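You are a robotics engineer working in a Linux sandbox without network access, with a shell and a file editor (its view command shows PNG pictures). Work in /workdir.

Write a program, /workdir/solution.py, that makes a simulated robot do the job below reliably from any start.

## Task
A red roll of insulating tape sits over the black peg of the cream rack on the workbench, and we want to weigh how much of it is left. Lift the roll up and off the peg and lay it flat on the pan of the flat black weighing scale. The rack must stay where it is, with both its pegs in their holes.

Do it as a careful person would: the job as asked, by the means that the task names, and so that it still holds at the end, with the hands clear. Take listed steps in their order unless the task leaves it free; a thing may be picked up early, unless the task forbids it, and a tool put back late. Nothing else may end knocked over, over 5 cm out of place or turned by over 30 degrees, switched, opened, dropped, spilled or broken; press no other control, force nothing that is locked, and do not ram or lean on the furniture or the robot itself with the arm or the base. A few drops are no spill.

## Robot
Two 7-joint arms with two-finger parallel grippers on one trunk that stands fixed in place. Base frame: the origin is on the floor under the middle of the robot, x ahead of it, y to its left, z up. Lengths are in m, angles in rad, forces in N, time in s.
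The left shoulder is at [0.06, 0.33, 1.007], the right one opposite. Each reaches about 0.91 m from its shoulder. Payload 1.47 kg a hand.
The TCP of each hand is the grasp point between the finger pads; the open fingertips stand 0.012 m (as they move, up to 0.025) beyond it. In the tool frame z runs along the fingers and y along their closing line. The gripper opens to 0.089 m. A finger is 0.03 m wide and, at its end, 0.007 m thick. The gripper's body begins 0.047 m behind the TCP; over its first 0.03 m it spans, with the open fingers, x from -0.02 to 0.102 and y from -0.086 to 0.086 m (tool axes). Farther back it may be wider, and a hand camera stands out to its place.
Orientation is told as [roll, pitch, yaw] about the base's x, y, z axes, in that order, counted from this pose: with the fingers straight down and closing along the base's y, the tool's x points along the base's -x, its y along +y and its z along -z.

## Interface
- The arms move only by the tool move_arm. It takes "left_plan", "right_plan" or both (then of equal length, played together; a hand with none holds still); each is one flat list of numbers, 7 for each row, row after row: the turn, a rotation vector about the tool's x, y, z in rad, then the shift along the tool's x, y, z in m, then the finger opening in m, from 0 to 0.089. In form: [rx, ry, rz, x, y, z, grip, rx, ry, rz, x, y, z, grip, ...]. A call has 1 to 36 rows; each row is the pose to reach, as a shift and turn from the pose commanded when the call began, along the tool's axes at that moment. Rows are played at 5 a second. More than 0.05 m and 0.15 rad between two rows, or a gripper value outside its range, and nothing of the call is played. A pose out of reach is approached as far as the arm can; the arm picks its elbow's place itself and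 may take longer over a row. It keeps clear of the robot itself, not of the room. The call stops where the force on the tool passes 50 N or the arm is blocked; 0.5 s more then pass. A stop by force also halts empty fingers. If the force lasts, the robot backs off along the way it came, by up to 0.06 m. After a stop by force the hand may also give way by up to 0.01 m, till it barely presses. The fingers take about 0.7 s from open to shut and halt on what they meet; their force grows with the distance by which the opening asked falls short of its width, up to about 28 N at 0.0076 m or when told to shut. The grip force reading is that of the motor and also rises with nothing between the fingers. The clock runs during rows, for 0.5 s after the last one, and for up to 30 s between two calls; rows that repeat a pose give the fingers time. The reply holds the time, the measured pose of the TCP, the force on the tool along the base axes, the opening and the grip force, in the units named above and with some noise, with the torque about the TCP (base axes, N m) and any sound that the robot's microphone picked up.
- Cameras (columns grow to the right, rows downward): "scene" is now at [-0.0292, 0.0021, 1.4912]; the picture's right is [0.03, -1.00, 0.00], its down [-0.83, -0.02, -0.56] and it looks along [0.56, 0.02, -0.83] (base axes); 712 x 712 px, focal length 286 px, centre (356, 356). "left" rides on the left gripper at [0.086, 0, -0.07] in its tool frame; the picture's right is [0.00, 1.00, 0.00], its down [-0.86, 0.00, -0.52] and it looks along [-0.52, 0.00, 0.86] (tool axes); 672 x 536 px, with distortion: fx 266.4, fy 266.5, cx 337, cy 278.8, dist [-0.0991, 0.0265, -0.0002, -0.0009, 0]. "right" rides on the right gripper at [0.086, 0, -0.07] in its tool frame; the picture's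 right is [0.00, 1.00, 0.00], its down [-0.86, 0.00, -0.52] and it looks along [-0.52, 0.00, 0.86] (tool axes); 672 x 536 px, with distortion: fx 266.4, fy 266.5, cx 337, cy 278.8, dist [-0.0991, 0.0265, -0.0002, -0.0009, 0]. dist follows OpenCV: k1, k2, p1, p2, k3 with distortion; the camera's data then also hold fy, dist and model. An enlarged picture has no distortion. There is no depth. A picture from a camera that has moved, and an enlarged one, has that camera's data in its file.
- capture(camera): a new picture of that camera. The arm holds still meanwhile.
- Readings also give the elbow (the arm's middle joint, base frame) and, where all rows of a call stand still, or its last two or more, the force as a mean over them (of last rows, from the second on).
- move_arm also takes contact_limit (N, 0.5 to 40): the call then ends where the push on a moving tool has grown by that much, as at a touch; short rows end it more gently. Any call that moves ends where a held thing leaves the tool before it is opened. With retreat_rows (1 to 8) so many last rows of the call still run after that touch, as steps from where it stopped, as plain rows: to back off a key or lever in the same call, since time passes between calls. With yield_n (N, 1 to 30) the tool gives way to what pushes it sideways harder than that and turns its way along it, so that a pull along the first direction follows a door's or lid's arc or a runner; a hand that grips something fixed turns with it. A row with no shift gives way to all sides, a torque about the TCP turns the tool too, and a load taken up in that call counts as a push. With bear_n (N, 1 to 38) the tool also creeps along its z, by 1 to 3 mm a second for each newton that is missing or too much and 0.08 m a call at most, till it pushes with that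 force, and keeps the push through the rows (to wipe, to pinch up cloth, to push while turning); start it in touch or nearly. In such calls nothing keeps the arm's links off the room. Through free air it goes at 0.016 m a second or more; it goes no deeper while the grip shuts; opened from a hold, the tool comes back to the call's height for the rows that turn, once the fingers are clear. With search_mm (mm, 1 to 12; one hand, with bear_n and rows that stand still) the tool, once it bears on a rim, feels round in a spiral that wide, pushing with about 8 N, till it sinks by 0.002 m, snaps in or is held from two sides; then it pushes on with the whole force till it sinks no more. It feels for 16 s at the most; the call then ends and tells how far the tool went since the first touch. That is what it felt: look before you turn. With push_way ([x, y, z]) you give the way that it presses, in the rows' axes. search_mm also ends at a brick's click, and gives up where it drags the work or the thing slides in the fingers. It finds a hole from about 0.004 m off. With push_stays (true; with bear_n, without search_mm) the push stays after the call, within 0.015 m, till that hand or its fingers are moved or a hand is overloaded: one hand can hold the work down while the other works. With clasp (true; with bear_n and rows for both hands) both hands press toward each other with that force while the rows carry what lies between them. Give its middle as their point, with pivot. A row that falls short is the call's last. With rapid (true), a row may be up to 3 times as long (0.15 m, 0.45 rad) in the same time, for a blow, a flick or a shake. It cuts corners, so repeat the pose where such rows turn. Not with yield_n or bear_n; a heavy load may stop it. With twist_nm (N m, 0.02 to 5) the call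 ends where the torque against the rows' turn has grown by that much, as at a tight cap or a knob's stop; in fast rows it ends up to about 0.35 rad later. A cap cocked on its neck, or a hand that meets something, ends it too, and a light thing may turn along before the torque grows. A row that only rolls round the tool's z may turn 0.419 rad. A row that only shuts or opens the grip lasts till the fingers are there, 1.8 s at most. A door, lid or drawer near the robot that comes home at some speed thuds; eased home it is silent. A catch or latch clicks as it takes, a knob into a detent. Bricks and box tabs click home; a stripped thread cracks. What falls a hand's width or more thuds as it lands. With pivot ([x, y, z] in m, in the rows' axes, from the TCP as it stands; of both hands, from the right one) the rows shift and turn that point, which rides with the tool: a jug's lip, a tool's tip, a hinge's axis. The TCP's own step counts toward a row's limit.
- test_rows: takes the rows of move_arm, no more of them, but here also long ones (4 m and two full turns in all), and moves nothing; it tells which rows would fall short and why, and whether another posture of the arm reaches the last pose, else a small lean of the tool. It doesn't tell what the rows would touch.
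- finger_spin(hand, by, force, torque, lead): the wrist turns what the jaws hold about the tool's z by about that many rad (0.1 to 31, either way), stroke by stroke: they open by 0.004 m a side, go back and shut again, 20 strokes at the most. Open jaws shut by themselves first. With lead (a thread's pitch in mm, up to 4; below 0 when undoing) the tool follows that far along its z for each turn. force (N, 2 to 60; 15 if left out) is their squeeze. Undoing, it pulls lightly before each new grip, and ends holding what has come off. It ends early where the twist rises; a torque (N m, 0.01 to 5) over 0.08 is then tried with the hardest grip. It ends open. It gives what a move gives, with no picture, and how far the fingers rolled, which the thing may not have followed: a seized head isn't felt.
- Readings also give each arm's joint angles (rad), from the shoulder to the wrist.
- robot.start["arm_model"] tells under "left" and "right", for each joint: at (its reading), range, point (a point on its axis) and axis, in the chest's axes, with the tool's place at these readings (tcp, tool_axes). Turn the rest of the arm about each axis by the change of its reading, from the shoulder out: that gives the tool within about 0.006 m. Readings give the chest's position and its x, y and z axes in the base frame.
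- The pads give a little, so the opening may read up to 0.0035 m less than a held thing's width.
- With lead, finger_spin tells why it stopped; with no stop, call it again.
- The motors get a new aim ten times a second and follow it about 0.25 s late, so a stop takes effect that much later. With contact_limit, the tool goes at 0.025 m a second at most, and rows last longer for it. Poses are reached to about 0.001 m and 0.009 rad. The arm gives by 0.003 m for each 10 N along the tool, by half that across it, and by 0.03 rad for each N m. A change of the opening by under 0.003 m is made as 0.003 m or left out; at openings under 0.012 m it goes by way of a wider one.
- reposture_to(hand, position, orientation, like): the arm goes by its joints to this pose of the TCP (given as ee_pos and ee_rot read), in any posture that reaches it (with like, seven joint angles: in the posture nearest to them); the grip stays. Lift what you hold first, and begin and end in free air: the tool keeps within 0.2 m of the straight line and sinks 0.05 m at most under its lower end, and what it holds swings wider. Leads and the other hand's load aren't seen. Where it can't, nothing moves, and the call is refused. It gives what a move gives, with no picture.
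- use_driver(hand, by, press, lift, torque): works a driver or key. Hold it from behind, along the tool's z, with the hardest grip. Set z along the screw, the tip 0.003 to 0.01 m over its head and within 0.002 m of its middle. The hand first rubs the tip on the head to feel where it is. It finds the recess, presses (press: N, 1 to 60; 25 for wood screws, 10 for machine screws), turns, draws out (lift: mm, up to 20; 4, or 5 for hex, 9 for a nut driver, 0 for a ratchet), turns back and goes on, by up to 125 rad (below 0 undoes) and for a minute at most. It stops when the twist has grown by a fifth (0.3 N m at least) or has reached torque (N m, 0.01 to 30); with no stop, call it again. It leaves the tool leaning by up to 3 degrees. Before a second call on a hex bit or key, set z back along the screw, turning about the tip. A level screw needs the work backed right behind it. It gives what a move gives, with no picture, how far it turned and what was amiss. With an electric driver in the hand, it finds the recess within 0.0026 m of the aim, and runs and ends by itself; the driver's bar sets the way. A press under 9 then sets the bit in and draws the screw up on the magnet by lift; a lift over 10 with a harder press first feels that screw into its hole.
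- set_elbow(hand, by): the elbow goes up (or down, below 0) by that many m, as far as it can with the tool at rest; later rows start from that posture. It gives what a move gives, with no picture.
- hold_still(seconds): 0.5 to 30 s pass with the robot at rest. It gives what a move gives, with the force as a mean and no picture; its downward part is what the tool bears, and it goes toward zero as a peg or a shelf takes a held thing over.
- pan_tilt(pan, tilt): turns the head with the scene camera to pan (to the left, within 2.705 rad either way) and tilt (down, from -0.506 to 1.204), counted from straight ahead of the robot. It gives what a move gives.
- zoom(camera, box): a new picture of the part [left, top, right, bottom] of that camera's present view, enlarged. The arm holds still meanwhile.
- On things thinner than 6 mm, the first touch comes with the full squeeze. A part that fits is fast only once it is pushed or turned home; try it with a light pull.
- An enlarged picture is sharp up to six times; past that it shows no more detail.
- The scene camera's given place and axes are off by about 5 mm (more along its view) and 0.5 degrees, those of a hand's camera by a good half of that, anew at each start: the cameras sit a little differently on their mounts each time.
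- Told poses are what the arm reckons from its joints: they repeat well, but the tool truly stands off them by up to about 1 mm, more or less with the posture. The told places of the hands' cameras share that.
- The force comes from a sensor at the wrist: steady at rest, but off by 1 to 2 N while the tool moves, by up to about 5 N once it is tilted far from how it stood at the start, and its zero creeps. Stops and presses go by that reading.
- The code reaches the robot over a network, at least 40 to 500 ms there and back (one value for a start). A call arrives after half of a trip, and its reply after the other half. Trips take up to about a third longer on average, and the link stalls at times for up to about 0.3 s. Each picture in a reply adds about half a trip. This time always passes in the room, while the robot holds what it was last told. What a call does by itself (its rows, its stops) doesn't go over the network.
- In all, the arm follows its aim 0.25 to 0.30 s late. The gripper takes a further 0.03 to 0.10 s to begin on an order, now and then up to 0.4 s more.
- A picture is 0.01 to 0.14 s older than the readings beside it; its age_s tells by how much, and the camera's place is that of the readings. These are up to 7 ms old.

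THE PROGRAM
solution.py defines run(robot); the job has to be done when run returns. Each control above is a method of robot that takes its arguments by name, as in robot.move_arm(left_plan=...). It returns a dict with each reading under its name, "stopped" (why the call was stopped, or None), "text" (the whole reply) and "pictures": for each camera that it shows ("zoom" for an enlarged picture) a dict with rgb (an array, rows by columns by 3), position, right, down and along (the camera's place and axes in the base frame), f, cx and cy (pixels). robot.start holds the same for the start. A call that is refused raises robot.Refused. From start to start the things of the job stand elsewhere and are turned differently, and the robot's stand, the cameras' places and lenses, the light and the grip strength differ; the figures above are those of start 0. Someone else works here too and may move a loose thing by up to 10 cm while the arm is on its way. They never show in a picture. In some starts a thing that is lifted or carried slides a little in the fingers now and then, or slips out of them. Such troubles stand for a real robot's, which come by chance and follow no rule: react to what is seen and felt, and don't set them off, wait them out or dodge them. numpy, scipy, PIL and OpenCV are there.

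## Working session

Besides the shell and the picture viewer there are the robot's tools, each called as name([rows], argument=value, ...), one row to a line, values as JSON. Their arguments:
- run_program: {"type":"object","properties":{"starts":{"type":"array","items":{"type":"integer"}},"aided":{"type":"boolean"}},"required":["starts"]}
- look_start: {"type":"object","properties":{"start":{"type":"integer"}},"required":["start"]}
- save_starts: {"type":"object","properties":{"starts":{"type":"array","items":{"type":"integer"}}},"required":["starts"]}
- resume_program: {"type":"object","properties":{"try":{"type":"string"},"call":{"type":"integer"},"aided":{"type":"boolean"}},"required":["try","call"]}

Start 0 reads:
time: 0.0
left_ee_pos: [0.3501, 0.1753, 1.1124]
left_ee_rot: [0.0, 0.0, 0.0]
left_wrist_force: [0.0, 0.0, 0.0]
left_moment: [0.0, 0.0, 0.0]
left_finger_gap: 0.0887
left_gripper_force: 0.1
left_joint angles: [1.087, -0.553, -0.417, 2.079, -0.215, 1.576, -2.417]
left_elbow: [0.0259, 0.44, 1.2809]
right_ee_pos: [0.3697, -0.1289, 1.1378]
right_ee_rot: [0.003, -0.002, 0.0]
right_wrist_force: [0.0, 0.0, 0.0]
right_moment: [0.0, 0.0, 0.0]
right_finger_gap: 0.0887
right_gripper_force: 0.0
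right_joint angles: [1.018, -0.368, -0.339, 1.892, -0.119, 1.593, -2.445]
right_elbow: [0.0441, -0.39, 1.2979]
chest position: [-0.0002, 0.0, 1.007]
chest axes: [[1.0, -0.0002, 0.0], [0.0002, 1.0, 0.0], [0.0, 0.0, 1.0]]
head pan, tilt: [0.03, 0.979]
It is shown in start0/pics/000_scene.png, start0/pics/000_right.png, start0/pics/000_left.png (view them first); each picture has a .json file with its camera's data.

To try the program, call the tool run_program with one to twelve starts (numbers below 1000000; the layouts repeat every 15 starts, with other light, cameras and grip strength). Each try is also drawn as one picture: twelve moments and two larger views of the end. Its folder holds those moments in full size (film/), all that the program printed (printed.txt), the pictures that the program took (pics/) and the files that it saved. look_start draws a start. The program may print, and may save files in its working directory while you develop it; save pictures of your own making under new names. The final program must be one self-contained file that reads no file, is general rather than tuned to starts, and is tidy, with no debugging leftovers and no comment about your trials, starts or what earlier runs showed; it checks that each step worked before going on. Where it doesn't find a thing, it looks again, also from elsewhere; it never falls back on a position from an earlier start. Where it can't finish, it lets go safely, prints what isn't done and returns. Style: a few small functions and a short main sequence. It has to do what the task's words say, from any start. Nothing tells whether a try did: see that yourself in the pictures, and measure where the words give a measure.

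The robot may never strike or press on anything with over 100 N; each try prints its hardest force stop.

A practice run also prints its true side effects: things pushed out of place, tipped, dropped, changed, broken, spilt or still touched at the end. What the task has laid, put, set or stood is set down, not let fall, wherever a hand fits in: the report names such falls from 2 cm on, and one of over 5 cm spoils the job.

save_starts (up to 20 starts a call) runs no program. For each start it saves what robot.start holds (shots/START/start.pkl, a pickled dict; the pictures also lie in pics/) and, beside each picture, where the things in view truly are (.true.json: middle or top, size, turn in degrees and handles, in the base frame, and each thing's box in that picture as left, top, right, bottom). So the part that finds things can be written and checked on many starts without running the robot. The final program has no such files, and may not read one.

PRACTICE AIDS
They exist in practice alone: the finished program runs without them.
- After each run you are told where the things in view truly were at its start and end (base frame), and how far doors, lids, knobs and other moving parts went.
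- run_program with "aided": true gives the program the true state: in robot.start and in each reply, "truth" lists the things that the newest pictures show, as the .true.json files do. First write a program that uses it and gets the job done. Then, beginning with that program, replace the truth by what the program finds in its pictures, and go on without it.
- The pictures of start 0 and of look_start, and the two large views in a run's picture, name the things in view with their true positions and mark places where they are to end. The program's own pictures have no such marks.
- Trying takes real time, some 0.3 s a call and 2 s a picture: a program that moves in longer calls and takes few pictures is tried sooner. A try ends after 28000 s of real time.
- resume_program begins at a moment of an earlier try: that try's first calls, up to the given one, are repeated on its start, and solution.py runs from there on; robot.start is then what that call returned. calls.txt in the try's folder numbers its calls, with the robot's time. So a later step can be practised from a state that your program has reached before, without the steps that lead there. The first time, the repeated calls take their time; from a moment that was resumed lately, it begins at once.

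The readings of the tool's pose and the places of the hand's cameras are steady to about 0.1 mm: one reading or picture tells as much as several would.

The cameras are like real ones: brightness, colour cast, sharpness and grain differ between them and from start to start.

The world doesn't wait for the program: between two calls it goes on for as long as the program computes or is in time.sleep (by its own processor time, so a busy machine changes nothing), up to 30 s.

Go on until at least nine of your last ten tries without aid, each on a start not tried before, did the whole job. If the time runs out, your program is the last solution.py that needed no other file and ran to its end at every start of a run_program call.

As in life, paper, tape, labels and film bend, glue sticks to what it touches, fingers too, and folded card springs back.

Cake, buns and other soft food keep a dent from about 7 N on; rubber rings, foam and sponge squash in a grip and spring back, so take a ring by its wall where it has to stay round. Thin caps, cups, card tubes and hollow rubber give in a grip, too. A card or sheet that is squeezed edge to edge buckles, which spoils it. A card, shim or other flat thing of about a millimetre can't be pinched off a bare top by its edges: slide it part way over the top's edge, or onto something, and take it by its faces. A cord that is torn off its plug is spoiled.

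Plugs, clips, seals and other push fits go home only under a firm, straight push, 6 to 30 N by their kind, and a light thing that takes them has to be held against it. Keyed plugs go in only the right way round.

```bash
cd /workdir; ls -laR . | head -60; cat start0/pics/*.json; nproc; python3 -V
```

```text
.:
total 16
drwxr-xr-x  4 agent agent 4096 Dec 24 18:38 .
drwxr-xr-x 22 root  root  4096 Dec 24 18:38 ..
drwxr-xr-x  2 agent agent 4096 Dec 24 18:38 pics
drwxr-xr-x  3 agent agent 4096 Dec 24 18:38 start0

./pics:
total 8
drwxr-xr-x 2 agent agent 4096 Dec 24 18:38 .
drwxr-xr-x 4 agent agent 4096 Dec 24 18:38 ..

./start0:
total 12
drwxr-xr-x 3 agent agent 4096 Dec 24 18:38 .
drwxr-xr-x 4 agent agent 4096 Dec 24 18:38 ..
drwxr-xr-x 2 agent agent 4096 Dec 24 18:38 pics

./start0/pics:
total 1484
drwxr-xr-x 2 agent agent   4096 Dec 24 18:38 .
drwxr-xr-x 3 agent agent   4096 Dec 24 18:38 ..
-rw-r--r-- 1 agent agent    274 Jan  1  1970 000_left.json
-rw-r--r-- 1 agent agent 375709 Jan  1  1970 000_left.png
-rw-r--r-- 1 agent agent    275 Jan  1  1970 000_right.json
-rw-r--r-- 1 agent agent 444067 Jan  1  1970 000_right.png
-rw-r--r-- 1 agent agent    198 Jan  1  1970 000_scene.json
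-rw-r--r-- 1 agent agent 674161 Jan  1  1970 000_scene.png
{"position": [0.2635, 0.1759, 1.1823], "right": [0.0001, 1.0, -0.0014], "down": [0.856, 0.0006, 0.5168], "along": [0.5168, -0.0013, -0.856], "f": 266.4, "cx": 337.0, "cy": 278.8, "fy": 266.5, "dist": [-0.0991, 0.0265, -0.0002, -0.0009, 0], "model": "radial", "age_s": 0.128}{"position": [0.2826, -0.1295, 1.207], "right": [0.0004, 1.0, 0.0024], "down": [0.8552, -0.0016, 0.5182], "along": [0.5182, 0.0018, -0.8552], "f": 266.4, "cx": 337.0, "cy": 278.8, "fy": 266.5, "dist": [-0.0991, 0.0265, -0.0002, -0.0009, 0], "model": "radial", "age_s": 0.132}{"position": [-0.0292, 0.0021, 1.4912], "right": [0.029, -0.9996, 0.0], "down": [-0.8299, -0.0241, -0.5575], "along": [0.5572, 0.0162, -0.8302], "f": 286.3, "cx": 356.0, "cy": 356.0, "age_s": 0.116}2
Python 3.13.15
```

View /workdir/start0/pics/000_scene.png

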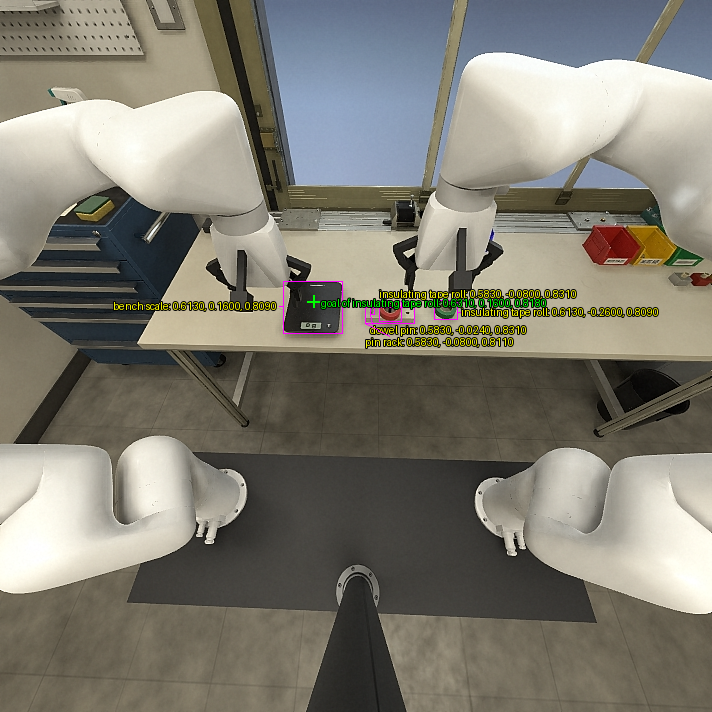

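View /workdir/start0/pics/000_right.png

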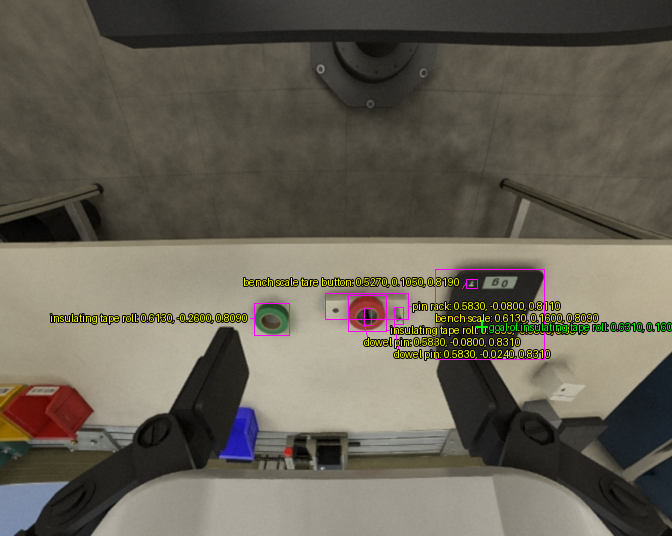

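View /workdir/start0/pics/000_left.png

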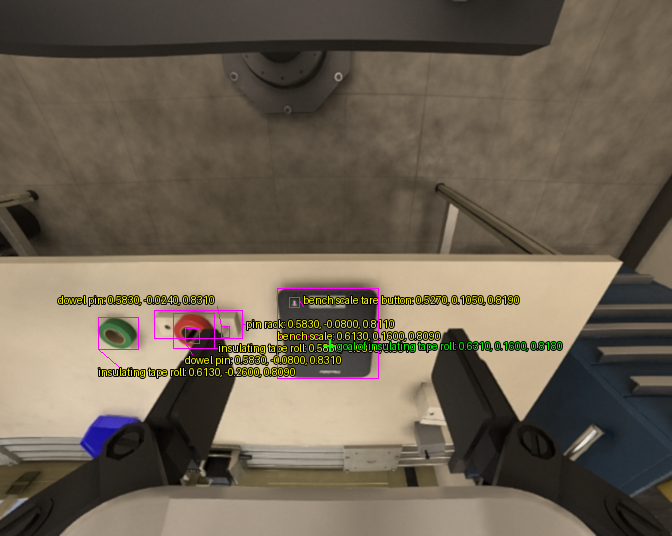

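save_starts(starts=[0,1,2,3,4,5,6,7,8,9,10,11,12,13,14])

```text
shots/0: start.pkl, pics/000_scene.true.json, pics/000_right.true.json, pics/000_left.true.json
shots/1: start.pkl, pics/000_scene.true.json, pics/000_right.true.json, pics/000_left.true.json
shots/2: start.pkl, pics/000_scene.true.json, pics/000_right.true.json, pics/000_left.true.json
shots/3: start.pkl, pics/000_scene.true.json, pics/000_right.true.json, pics/000_left.true.json
shots/4: start.pkl, pics/000_scene.true.json, pics/000_right.true.json, pics/000_left.true.json
shots/5: start.pkl, pics/000_scene.true.json, pics/000_right.true.json, pics/000_left.true.json
shots/6: start.pkl, pics/000_scene.true.json, pics/000_right.true.json, pics/000_left.true.json
shots/7: start.pkl, pics/000_scene.true.json, pics/000_right.true.json, pics/000_left.true.json
shots/8: start.pkl, pics/000_scene.true.json, pics/000_right.true.json, pics/000_left.true.json
shots/9: start.pkl, pics/000_scene.true.json, pics/000_right.true.json, pics/000_left.true.json
shots/10: start.pkl, pics/000_scene.true.json, pics/000_right.true.json, pics/000_left.true.json
shots/11: start.pkl, pics/000_scene.true.json, pics/000_right.true.json, pics/000_left.true.json
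shots/12: start.pkl, pics/000_scene.true.json, pics/000_right.true.json, pics/000_left.true.json
shots/13: start.pkl, pics/000_scene.true.json, pics/000_right.true.json, pics/000_left.true.json
shots/14: start.pkl, pics/000_scene.true.json, pics/000_right.true.json, pics/000_left.true.json
```

```bash
cd /workdir; ls -R shots | head -30; cat shots/0/pics/*scene*.true.json
```

```text
shots:
0
1
10
11
12
13
14
2
3
4
5
6
7
8
9

shots/0:
pics
start.pkl

shots/0/pics:
000_left.json
000_left.png
000_left.true.json
000_right.json
000_right.png
000_right.true.json
000_scene.json
000_scene.png
{"time_s": 0.0, "things": [{"name": "insulating tape roll", "centre": [0.583, -0.08, 0.831], "size": [0.063, 0.066, 0.019], "yaw": -90.0, "tilt": 0, "foot_top_z": [0.822, 0.841], "box": [379, 301, 401, 321]}, {"name": "bench scale pan", "top": [0.631, 0.16, 0.818], "size": [0.146, 0.14], "yaw": -90.0}, {"name": "bench scale tare button", "centre": [0.527, 0.105, 0.819], "handles": [[0.527, 0.105, 0.821]], "moves": "slides", "axis": [0.0, 0.0, -1.0], "now": -0.0, "shut_open": [0.0, 0.002]}, {"name": "dowel pin", "centre": [0.583, -0.08, 0.831], "size": [0.01, 0.01, 0.05], "yaw": -90.0, "tilt": 0, "foot_top_z": [0.806, 0.856]}, {"name": "dowel pin", "centre": [0.583, -0.024, 0.831], "size": [0.01, 0.01, 0.05], "yaw": -90.0, "tilt": 0, "foot_top_z": [0.806, 0.856], "box": [370, 304, 374, 314]}, {"name": "pin rack", "centre": [0.583, -0.08, 0.811], "size": [0.15, 0.044, 0.022], "yaw": -90.0, "tilt": 0, "foot_top_z": [0.8, 0.822], "box": [365, 307, 414, 323]}, {"name": "bench scale", "centre": [0.613, 0.16, 0.809], "size": [0.17, 0.22, 0.018], "yaw": -90.0, "tilt": 0, "foot_top_z": [0.8, 0.818], "box": [283, 281, 342, 333]}, {"name": "insulating tape roll", "centre": [0.613, -0.26, 0.809], "size":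 [0.063, 0.066, 0.019], "yaw": -90.0, "tilt": 0, "foot_top_z": [0.8, 0.819], "box": [434, 300, 457, 319]}]}
```

```bash
cd /workdir; cat > show.py <<'E'
import json,pickle,sys,numpy as np
from PIL import Image
for s in range(15):
    d=pickle.load(open(f'shots/{s}/start.pkl','rb'))
    print('---',s,d['left_ee_pos'],d['right_ee_pos'],d['left_ee_rot'],d['right_ee_rot'],d.get('head pan, tilt'), d['pictures']['scene']['position'])
    seen={}
    for c in ['scene','left','right']:
        for t in json.load(open(f'shots/{s}/pics/000_{c}.true.json'))['things']:
            k=(t['name'],str(t.get('centre',t.get('top'))))
            seen.setdefault(k,[t,[]])
            if 'box' in t: seen[k][1].append(c)
    for k,(t,c) in sorted(seen.items()):
        print('  ',k,t.get('size'),t.get('yaw'),t.get('tilt'),t.get('foot_top_z'),c)
print(d.keys())
print({k:v for k,v in d.items() if k not in('pictures',)})
print({k:{a:(b if a!='rgb' else b.shape) for a,b in v.items()} for k,v in d['pictures'].items()})
for c in ['scene','left','right']:
    ims=[Image.open(f'shots/{s}/pics/000_{c}.png') for s in range(15)]
    w,h=ims[0].size
    for j in range(3):
        M=Image.new('RGB',(w*3,h*2))
        for i,im in enumerate(ims[j*6:j*6+6]): M.paste(im,((i%3)*w,(i//3)*h))
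        M.save(f'pics/m_{c}{j}.png')
E
python3 show.py
```

```text
--- 0 [0.3501, 0.1753, 1.1124] [0.3697, -0.1289, 1.1378] [0.0, 0.0, 0.0] [0.003, -0.002, 0.0] [0.03, 0.979] [-0.0292  0.0021  1.4912]
   ('bench scale', '[0.613, 0.16, 0.809]') [0.17, 0.22, 0.018] -90.0 0 [0.8, 0.818] ['scene', 'left', 'right']
   ('bench scale pan', '[0.631, 0.16, 0.818]') [0.146, 0.14] -90.0 None None []
   ('bench scale tare button', '[0.527, 0.105, 0.819]') None None None None ['left', 'right']
   ('dowel pin', '[0.583, -0.024, 0.831]') [0.01, 0.01, 0.05] -90.0 0 [0.806, 0.856] ['scene', 'left', 'right']
   ('dowel pin', '[0.583, -0.08, 0.831]') [0.01, 0.01, 0.05] -90.0 0 [0.806, 0.856] ['left', 'right']
   ('insulating tape roll', '[0.583, -0.08, 0.831]') [0.063, 0.066, 0.019] -90.0 0 [0.822, 0.841] ['scene', 'left', 'right']
   ('insulating tape roll', '[0.613, -0.26, 0.809]') [0.063, 0.066, 0.019] -90.0 0 [0.8, 0.819] ['scene', 'left', 'right']
   ('pin rack', '[0.583, -0.08, 0.811]') [0.15, 0.044, 0.022] -90.0 0 [0.8, 0.822] ['scene', 'left', 'right']
--- 1 [0.4863, 0.0752, 1.0947] [0.3753, -0.2707, 1.1274] [0.0, 0.0, 0.0] [0.0, 0.0, 0.0] [-0.082, 0.749] [-0.0167 -0.007   1.5097]
   ('bench scale', '[0.72, -0.024, 0.809]') [0.17, 0.22, 0.018] -90.0 0 [0.8, 0.818] ['scene', 'left', 'right']
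   ('bench scale pan', '[0.738, -0.024, 0.818]') [0.146, 0.14] -90.0 None None []
   ('bench scale tare button', '[0.634, -0.079, 0.819]') None None None None ['left', 'right']
   ('dowel pin', '[0.69, -0.208, 0.831]') [0.01, 0.01, 0.05] -90.0 0 [0.806, 0.856] ['scene', 'left', 'right']
   ('dowel pin', '[0.69, -0.264, 0.831]') [0.01, 0.01, 0.05] -90.0 0 [0.806, 0.856] ['left', 'right']
   ('insulating tape roll', '[0.69, -0.264, 0.831]') [0.063, 0.066, 0.019] -90.0 0 [0.822, 0.841] ['scene', 'left', 'right']
   ('pin rack', '[0.69, -0.264, 0.811]') [0.15, 0.044, 0.022] -90.0 0 [0.8, 0.822] ['scene', 'left', 'right']
--- 2 [0.4354, 0.1566, 1.0696] [0.3457, -0.6107, 1.0762] [0.0, 0.0, 0.0] [0.0, 0.0, 0.0] [0.164, 0.667] [-0.0142  0.0145  1.5169]
   ('bench scale', '[0.589, 0.11, 0.809]') [0.17, 0.22, 0.018] -90.0 0 [0.8, 0.818] ['scene', 'left', 'right']
   ('bench scale pan', '[0.607, 0.11, 0.818]') [0.146, 0.14] -90.0 None None []
   ('bench scale tare button', '[0.503, 0.055, 0.819]') None None None None ['scene', 'left']
   ('dowel pin', '[0.559, -0.074, 0.831]') [0.01, 0.01, 0.05] -90.0 0 [0.806, 0.856] ['scene', 'left', 'right']
   ('dowel pin', '[0.559, -0.13, 0.831]') [0.01, 0.01, 0.05] -90.0 0 [0.806, 0.856] ['scene', 'left', 'right']
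   ('insulating tape roll', '[0.559, -0.13, 0.831]') [0.063, 0.066, 0.019] -90.0 0 [0.822, 0.841] ['scene', 'left', 'right']
   ('pin rack', '[0.559, -0.13, 0.811]') [0.15, 0.044, 0.022] -90.0 0 [0.8, 0.822] ['scene', 'left', 'right']
--- 3 [0.3755, 0.1114, 1.1259] [0.4818, -0.3093, 1.046] [-0.002, 0.0, 0.0] [0.002, 0.0, 0.0] [0.079, 0.508] [-0.0084  0.0075  1.5313]
   ('bench scale pan', '[0.788, 0.0, 0.818]') [0.146, 0.14] -90.0 None None []
   ('bench scale tare button', '[0.684, -0.055, 0.819]') None None None None ['left', 'right']
   ('dowel pin', '[0.74, -0.184, 0.831]') [0.01, 0.01, 0.05] -90.0 0 [0.806, 0.856] ['scene', 'right']
   ('dowel pin', '[0.74, -0.24, 0.831]') [0.01, 0.01, 0.05] -90.0 0 [0.806, 0.856] ['left', 'right']
   ('insulating tape roll', '[0.74, -0.24, 0.831]') [0.063, 0.066, 0.019] -90.0 0 [0.822, 0.841] ['scene', 'left', 'right']
   ('insulating tape roll', '[0.77, -0.42, 0.809]') [0.063, 0.066, 0.019] -90.0 0 [0.8, 0.819] ['scene', 'left', 'right']
   ('pin rack', '[0.74, -0.24, 0.811]') [0.15, 0.044, 0.022] -90.0 0 [0.8, 0.822] ['scene', 'left', 'right']
--- 4 [0.318, 0.0368, 1.1421] [0.3593, -0.2922, 1.105] [0.0, 0.0, 0.0] [0.0, 0.0, 0.0] [0.026, 0.86] [-0.022   0.0021  1.5004]
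   ('bench scale pan', '[0.738, -0.012, 0.818]') [0.146, 0.14] -90.0 None None []
   ('dowel pin', '[0.69, -0.196, 0.831]') [0.01, 0.01, 0.05] -90.0 0 [0.806, 0.856] ['right']
   ('dowel pin', '[0.69, -0.252, 0.831]') [0.01, 0.01, 0.05] -90.0 0 [0.806, 0.856] ['right']
   ('insulating tape roll', '[0.69, -0.252, 0.831]') [0.063, 0.066, 0.019] -90.0 0 [0.822, 0.841] ['scene', 'right']
   ('pin rack', '[0.69, -0.252, 0.811]') [0.15, 0.044, 0.022] -90.0 0 [0.8, 0.822] ['scene', 'left', 'right']
--- 5 [0.4435, 0.2422, 1.0383] [0.362, -0.1492, 1.1306] [0.0, 0.0, 0.0] [0.0, 0.0, 0.0] [-0.009, 0.757] [-1.6900e-02 -7.0000e-04  1.5089e+00]
   ('bench scale', '[0.507, 0.16, 0.809]') [0.17, 0.22, 0.018] -90.0 0 [0.8, 0.818] ['scene', 'left', 'right']
   ('bench scale pan', '[0.525, 0.16, 0.818]') [0.146, 0.14] -90.0 None None []
   ('bench scale tare button', '[0.421, 0.105, 0.819]') None None None None ['scene', 'left', 'right']
   ('dowel pin', '[0.477, -0.024, 0.831]') [0.01, 0.01, 0.05] -90.0 0 [0.806, 0.856] ['scene', 'left', 'right']
   ('dowel pin', '[0.477, -0.08, 0.831]') [0.01, 0.01, 0.05] -90.0 0 [0.806, 0.856] ['scene', 'left', 'right']
   ('insulating tape roll', '[0.477, -0.08, 0.831]') [0.063, 0.066, 0.019] -90.0 0 [0.822, 0.841] ['scene', 'left', 'right']
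   ('insulating tape roll', '[0.507, -0.26, 0.809]') [0.063, 0.066, 0.019] -90.0 0 [0.8, 0.819] ['scene', 'left', 'right']
   ('pin rack', '[0.477, -0.08, 0.811]') [0.15, 0.044, 0.022] -90.0 0 [0.8, 0.822] ['scene', 'left', 'right']
   ('test block', '[0.745, 0.39, 0.834]') [0.062, 0.056, 0.067] -102.0 0 [0.8, 0.867] ['left', 'right']
--- 6 [0.4456, 0.1259, 1.0557] [0.3936, -0.2432, 1.0904] [0.0, 0.0, 0.0] [0.0, 0.0, 0.0] [0.0, 0.639] [-0.012  -0.      1.5193]
   ('bench scale', '[0.72, 0.055, 0.809]') [0.17, 0.22, 0.018] -90.0 0 [0.8, 0.818] ['scene', 'left', 'right']
   ('bench scale pan', '[0.738, 0.055, 0.818]') [0.146, 0.14] -90.0 None None []
   ('bench scale tare button', '[0.634, 0.0, 0.819]') None None None None ['left']
   ('dowel pin', '[0.69, -0.129, 0.831]') [0.01, 0.01, 0.05] -90.0 0 [0.806, 0.856] ['scene', 'left', 'right']
   ('dowel pin', '[0.69, -0.185, 0.831]') [0.01, 0.01, 0.05] -90.0 0 [0.806, 0.856] ['scene', 'left', 'right']
   ('insulating tape roll', '[0.69, -0.185, 0.831]') [0.063, 0.066, 0.019] -90.0 0 [0.822, 0.841] ['scene', 'left', 'right']
   ('insulating tape roll', '[0.72, -0.365, 0.809]') [0.063, 0.066, 0.019] -90.0 0 [0.8, 0.819] ['scene', 'left', 'right']
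   ('pin rack', '[0.69, -0.185, 0.811]') [0.15, 0.044, 0.022] -90.0 0 [0.8, 0.822] ['scene', 'left', 'right']
--- 7 [0.366, 0.1395, 1.1334] [0.3448, -0.1857, 1.1366] [0.0, 0.0, 0.0] [0.0, 0.0, 0.0] [0.106, 0.665] [-0.0135  0.0096  1.5171]
   ('bench scale pan', '[0.87, 0.06, 0.818]') [0.146, 0.14] -90.0 None None []
   ('insulating tape roll', '[0.822, -0.18, 0.831]') [0.063, 0.066, 0.019] -90.0 0 [0.822, 0.841] ['scene', 'right']
--- 8 [0.3176, 0.0436, 1.1421] [0.3706, -0.2776, 1.122] [0.0, 0.0, 0.0] [0.0, 0.0, 0.0] [-0.236, 0.78] [-0.0203 -0.0197  1.5069]
   ('bench scale pan', '[0.688, -0.01, 0.818]') [0.146, 0.14] -90.0 None None []
   ('bench scale tare button', '[0.584, -0.065, 0.819]') None None None None ['scene', 'left', 'right']
   ('dowel pin', '[0.64, -0.194, 0.831]') [0.01, 0.01, 0.05] -90.0 0 [0.806, 0.856] ['scene', 'right']
   ('dowel pin', '[0.64, -0.25, 0.831]') [0.01, 0.01, 0.05] -90.0 0 [0.806, 0.856] ['scene', 'left', 'right']
   ('insulating tape roll', '[0.64, -0.25, 0.831]') [0.063, 0.066, 0.019] -90.0 0 [0.822, 0.841] ['scene', 'left', 'right']
   ('pin rack', '[0.64, -0.25, 0.811]') [0.15, 0.044, 0.022] -90.0 0 [0.8, 0.822] ['scene', 'left', 'right']
--- 9 [0.4189, 0.1973, 1.0513] [0.4547, -0.6625, 1.0482] [0.0, 0.0, 0.002] [0.0, 0.0, 0.0] [0.147, 0.574] [-0.0109  0.0135  1.5252]
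   ('bench scale', '[0.72, 0.161, 0.809]') [0.17, 0.22, 0.018] -90.0 0 [0.8, 0.818] ['scene', 'left']
   ('bench scale pan', '[0.738, 0.161, 0.818]') [0.146, 0.14] -90.0 None None []
   ('bench scale tare button', '[0.634, 0.106, 0.819]') None None None None ['left']
   ('dowel pin', '[0.69, -0.023, 0.831]') [0.01, 0.01, 0.05] -90.0 0 [0.806, 0.856] ['scene']
   ('dowel pin', '[0.69, -0.079, 0.831]') [0.01, 0.01, 0.05] -90.0 0 [0.806, 0.856] ['scene', 'left', 'right']
   ('insulating tape roll', '[0.69, -0.079, 0.831]') [0.063, 0.066, 0.019] -90.0 0 [0.822, 0.841] ['scene', 'left', 'right']
--- 10 [0.3738, 0.1163, 1.1027] [0.4196, -0.1945, 1.0668] [0.0, 0.0, 0.0] [-0.003, 0.0, 0.0] [0.021, 0.635] [-0.0119  0.0019  1.5196]
   ('bench scale', '[0.592, 0.11, 0.809]') [0.17, 0.22, 0.018] -90.0 0 [0.8, 0.818] ['scene', 'left', 'right']
   ('bench scale pan', '[0.61, 0.11, 0.818]') [0.146, 0.14] -90.0 None None []
   ('bench scale tare button', '[0.506, 0.055, 0.819]') None None None None ['scene', 'left', 'right']
   ('dowel pin', '[0.562, -0.074, 0.831]') [0.01, 0.01, 0.05] -90.0 0 [0.806, 0.856] ['scene', 'left', 'right']
   ('dowel pin', '[0.562, -0.13, 0.831]') [0.01, 0.01, 0.05] -90.0 0 [0.806, 0.856] ['scene', 'left', 'right']
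   ('insulating tape roll', '[0.562, -0.13, 0.831]') [0.063, 0.066, 0.019] -90.0 0 [0.822, 0.841] ['scene', 'left', 'right']
   ('insulating tape roll', '[0.592, -0.31, 0.809]') [0.063, 0.066, 0.019] -90.0 0 [0.8, 0.819] ['scene', 'left', 'right']
   ('pin rack', '[0.562, -0.13, 0.811]') [0.15, 0.044, 0.022] -90.0 0 [0.8, 0.822] ['scene', 'left', 'right']
--- 11 [0.3876, 0.0537, 1.0552] [0.4189, -0.3311, 1.043] [0.002, -0.002, -0.003] [0.0, 0.0, 0.0] [-0.066, 0.632] [-0.012 -0.006  1.52 ]
   ('bench scale pan', '[0.788, -0.083, 0.818]') [0.146, 0.14] -90.0 None None []
   ('dowel pin', '[0.74, -0.267, 0.831]') [0.01, 0.01, 0.05] -90.0 0 [0.806, 0.856] ['scene', 'left', 'right']
   ('dowel pin', '[0.74, -0.323, 0.831]') [0.01, 0.01, 0.05] -90.0 0 [0.806, 0.856] ['left', 'right']
   ('insulating tape roll', '[0.74, -0.323, 0.831]') [0.063, 0.066, 0.019] -90.0 0 [0.822, 0.841] ['scene', 'left', 'right']
   ('pin rack', '[0.74, -0.323, 0.811]') [0.15, 0.044, 0.022] -90.0 0 [0.8, 0.822] ['scene', 'left', 'right']
--- 12 [0.358, 0.1601, 1.0972] [0.4335, -0.1602, 1.0449] [-0.002, 0.002, 0.002] [0.0, 0.002, 0.001] [0.18, 0.944] [-0.0281  0.0134  1.4939]
   ('bench scale pan', '[0.773, 0.16, 0.818]') [0.146, 0.14] -90.0 None None []
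   ('bench scale tare button', '[0.669, 0.105, 0.819]') None None None None ['left', 'right']
   ('dowel pin', '[0.725, -0.024, 0.831]') [0.01, 0.01, 0.05] -90.0 0 [0.806, 0.856] ['scene', 'left', 'right']
   ('dowel pin', '[0.725, -0.08, 0.831]') [0.01, 0.01, 0.05] -90.0 0 [0.806, 0.856] ['right']
   ('insulating tape roll', '[0.725, -0.08, 0.831]') [0.063, 0.066, 0.019] -90.0 0 [0.822, 0.841] ['scene', 'right']
   ('insulating tape roll', '[0.755, -0.26, 0.809]') [0.063, 0.066, 0.019] -90.0 0 [0.8, 0.819] ['left', 'right']
   ('pin rack', '[0.725, -0.08, 0.811]') [0.15, 0.044, 0.022] -90.0 0 [0.8, 0.822] ['scene', 'left', 'right']
--- 13 [0.346, 0.1835, 1.1168] [0.3612, -0.1522, 1.1075] [0.0, 0.0, 0.0] [0.0, -0.002, -0.002] [-0.019, 0.833] [-2.0600e-02 -1.5000e-03  1.5026e+00]
   ('bench scale', '[0.548, 0.16, 0.809]') [0.17, 0.22, 0.018] -90.0 0 [0.8, 0.818] ['scene', 'left', 'right']
   ('bench scale pan', '[0.566, 0.16, 0.818]') [0.146, 0.14] -90.0 None None []
   ('bench scale tare button', '[0.462, 0.105, 0.819]') None None None None ['scene', 'left', 'right']
   ('dowel pin', '[0.518, -0.024, 0.831]') [0.01, 0.01, 0.05] -90.0 0 [0.806, 0.856] ['scene', 'left', 'right']
   ('dowel pin', '[0.518, -0.08, 0.831]') [0.01, 0.01, 0.05] -90.0 0 [0.806, 0.856] ['scene', 'left', 'right']
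   ('insulating tape roll', '[0.518, -0.08, 0.831]') [0.063, 0.066, 0.019] -90.0 0 [0.822, 0.841] ['scene', 'left', 'right']
   ('insulating tape roll', '[0.548, -0.26, 0.809]') [0.063, 0.066, 0.019] -90.0 0 [0.8, 0.819] ['scene', 'left', 'right']
   ('pin rack', '[0.518, -0.08, 0.811]') [0.15, 0.044, 0.022] -90.0 0 [0.8, 0.822] ['scene', 'left', 'right']
--- 14 [0.3682, 0.1328, 1.1033] [0.3505, -0.1746, 1.1098] [0.0, 0.0, 0.0] [0.002, 0.0, -0.002] [0.103, 0.539] [-0.0094  0.0095  1.5284]
   ('bench scale pan', '[0.861, 0.11, 0.818]') [0.146, 0.14] -90.0 None None []
   ('insulating tape roll', '[0.813, -0.13, 0.831]') [0.063, 0.066, 0.019] -90.0 0 [0.822, 0.841] ['scene', 'left', 'right']
dict_keys(['stopped', 'text', 'time', 'left_ee_pos', 'left_ee_rot', 'left_wrist_force', 'left_moment', 'left_finger_gap', 'left_gripper_force', 'left_joint angles', 'left_elbow', 'right_ee_pos', 'right_ee_rot', 'right_wrist_force', 'right_moment', 'right_finger_gap', 'right_gripper_force', 'right_joint angles', 'right_elbow', 'chest position', 'chest axes', 'head pan, tilt', 'pictures', 'arm_model'])
{'stopped': None, 'text': 'time: 0.0\nleft_ee_pos: [0.3682, 0.1328, 1.1033]\nleft_ee_rot: [0.0, 0.0, 0.0]\nleft_wrist_force: [0.0, 0.0, 0.0]\nleft_moment: [0.0, 0.0, 0.0]\nleft_finger_gap: 0.0889\nleft_gripper_force: 0.1\nleft_joint angles: [0.942, -0.393, -0.291, 2.018, -0.11, 1.501, -2.463]\nleft_elbow: [0.0341, 0.3921, 1.2967]\nright_ee_pos: [0.3505, -0.1746, 1.1098]\nright_ee_rot: [0.002, 0.0, -0.002]\nright_wrist_force: [0.0, 0.0, 0.0]\nright_moment: [0.0, 0.0, 0.0]\nright_finger_gap: 0.0889\nright_gripper_force: 0.1\nright_joint angles: [1.105, -0.559, -0.431, 2.087, -0.222, 1.569, -2.407]\nright_elbow: [0.0281, -0.4421, 1.2809]\nchest position: [0.0001, 0.0, 1.007]\nchest axes: [[1.0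, 0.0, 0.0], [0.0, 1.0, 0.0], [0.0, 0.0, 1.0]]\nhead pan, tilt: [0.103, 0.539]', 'time': 0.0, 'left_ee_pos': [0.3682, 0.1328, 1.1033], 'left_ee_rot': [0.0, 0.0, 0.0], 'left_wrist_force': [0.0, 0.0, 0.0], 'left_moment': [0.0, 0.0, 0.0], 'left_finger_gap': 0.0889, 'left_gripper_force': 0.1, 'left_joint angles': [0.942, -0.393, -0.291, 2.018, -0.11, 1.501, -2.463], 'left_elbow': [0.0341, 0.3921, 1.2967], 'right_ee_pos': [0.3505, -0.1746, 1.1098], 'right_ee_rot': [0.002, 0.0, -0.002], 'right_wrist_force': [0.0, 0.0, 0.0], 'right_moment': [0.0, 0.0, 0.0], 'right_finger_gap': 0.0889, 'right_gripper_force': 0.1, 'right_joint angles': [1.105, -0.559, -0.431, 2.087, -0.222, 1.569, -2.407], 'right_elbow': [0.0281, -0.4421, 1.2809], 'chest position': [0.0001, 0.0, 1.007], 'chest axes': [[1.0, 0.0, 0.0], [0.0, 1.0, 0.0], [0.0, 0.0, 1.0]], 'head pan, tilt': [0.103, 0.539], 'arm_model': {'left': {'at': [0.9423, -0.39183, -0.29182, 2.01795, -0.11013, 1.50063, -2.46266], 'range': [[-3.05433, 3.05433], [-2.02458, 2.05949], [-3.05433, 3.05433], [-0.05236, 3.15905], [-3.05433, 3.05433], [-1.65806, 3.10669], [-3.05433, 3.05433]], 'point': [[0.06, 0.33, 0.0], [0.06, 0.33, 0.0], [-0.0058, 0.4205, 0.2708], [0.0338, 0.3918, 0.29], [0.3091, 0.1804, 0.3429], [0.3091, 0.1804, 0.3429], [0.3683, 0.1327, 0.246]], 'axis': [[0.0, 0.0, -1.0], [0.8089, 0.5879, 0.0], [0.2245, -0.3089, -0.9242], [0.6184, 0.7782, -0.1099], [-0.7762, 0.6267, 0.0698], [0.6282, 0.7781, -0.0003], [-0.0001, 0.0005, 1.0]], 'slides': [False, False, False, False, False, False, False], 'tcp': [0.3683, 0.1326, 0.0962], 'tool_axes': [[-1.0, 0.0002, -0.0001], [0.0002, 1.0, -0.0005], [0.0001, -0.0005, -1.0]]}, 'right': {'at': [1.10497, -0.55833, -0.43057, 2.08689, -0.22218, 1.56957, -2.40698], 'range': [[-3.05433, 3.05433], [-2.02458, 2.05949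], [-3.05433, 3.05433], [-0.05236, 3.15905], [-3.05433, 3.05433], [-1.65806, 3.10669], [-3.05433, 3.05433]], 'point': [[0.06, -0.33, 0.0], [0.06, -0.33, 0.0], [-0.0097, -0.4687, 0.2485], [0.028, -0.4424, 0.2738], [0.2939, -0.2259, 0.3494], [0.2939, -0.2259, 0.3494], [0.3505, -0.1749, 0.2526]], 'axis': [[0.0, 0.0, 1.0], [-0.8934, 0.4492, 0.0], [-0.238, -0.4733, 0.8481], [-0.6528, 0.7245, 0.2212], [0.743, 0.6693, 0.0002], [-0.6693, 0.743, 0.0009], [0.0005, 0.0016, -1.0]], 'slides': [False, False, False, False, False, False, False], 'tcp': [0.3505, -0.1746, 0.1028], 'tool_axes': [[-1.0, 0.0014, -0.0005], [0.0014, 1.0, 0.0016], [0.0005, 0.0016, -1.0]]}}}
{'scene': {'position': array([-0.0094,  0.0095,  1.5284]), 'right': array([ 0.1024, -0.9947,  0.    ]), 'down': array([-0.5113, -0.0526, -0.8578]), 'along': array([ 0.8533,  0.0878, -0.514 ]), 'f': 308.1, 'cx': 356.0, 'cy': 356.0, 'age_s': 0.09, 'rgb': (712, 712, 3)}, 'right': {'position': array([ 0.2637, -0.175 ,  1.1793]), 'right': array([0.0022, 1.    , 0.0022]), 'down': array([ 0.8556, -0.003 ,  0.5176]), 'along': array([ 5.176e-01,  8.000e-04, -8.556e-01]), 'f': 266.4, 'cx': 337.0, 'cy': 278.8, 'fy': 266.5, 'dist': array([-0.0991,  0.0265, -0.0002, -0.0009,  0.    ]), 'model': 'radial', 'age_s': 0.116, 'rgb': (536, 672, 3)}, 'left': {'position': array([0.2816, 0.1332, 1.173 ]), 'right': array([9.e-04, 1.e+00, 1.e-04]), 'down': array([ 0.8558, -0.0009,  0.5174]), 'along': array([ 5.174e-01, -4.000e-04, -8.558e-01]), 'f': 266.4, 'cx': 337.0, 'cy': 278.8, 'fy': 266.5, 'dist': array([-0.0991,  0.0265, -0.0002, -0.0009,  0.    ]), 'model': 'radial', 'age_s': 0.112, 'rgb': (536, 672, 3)}}
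```

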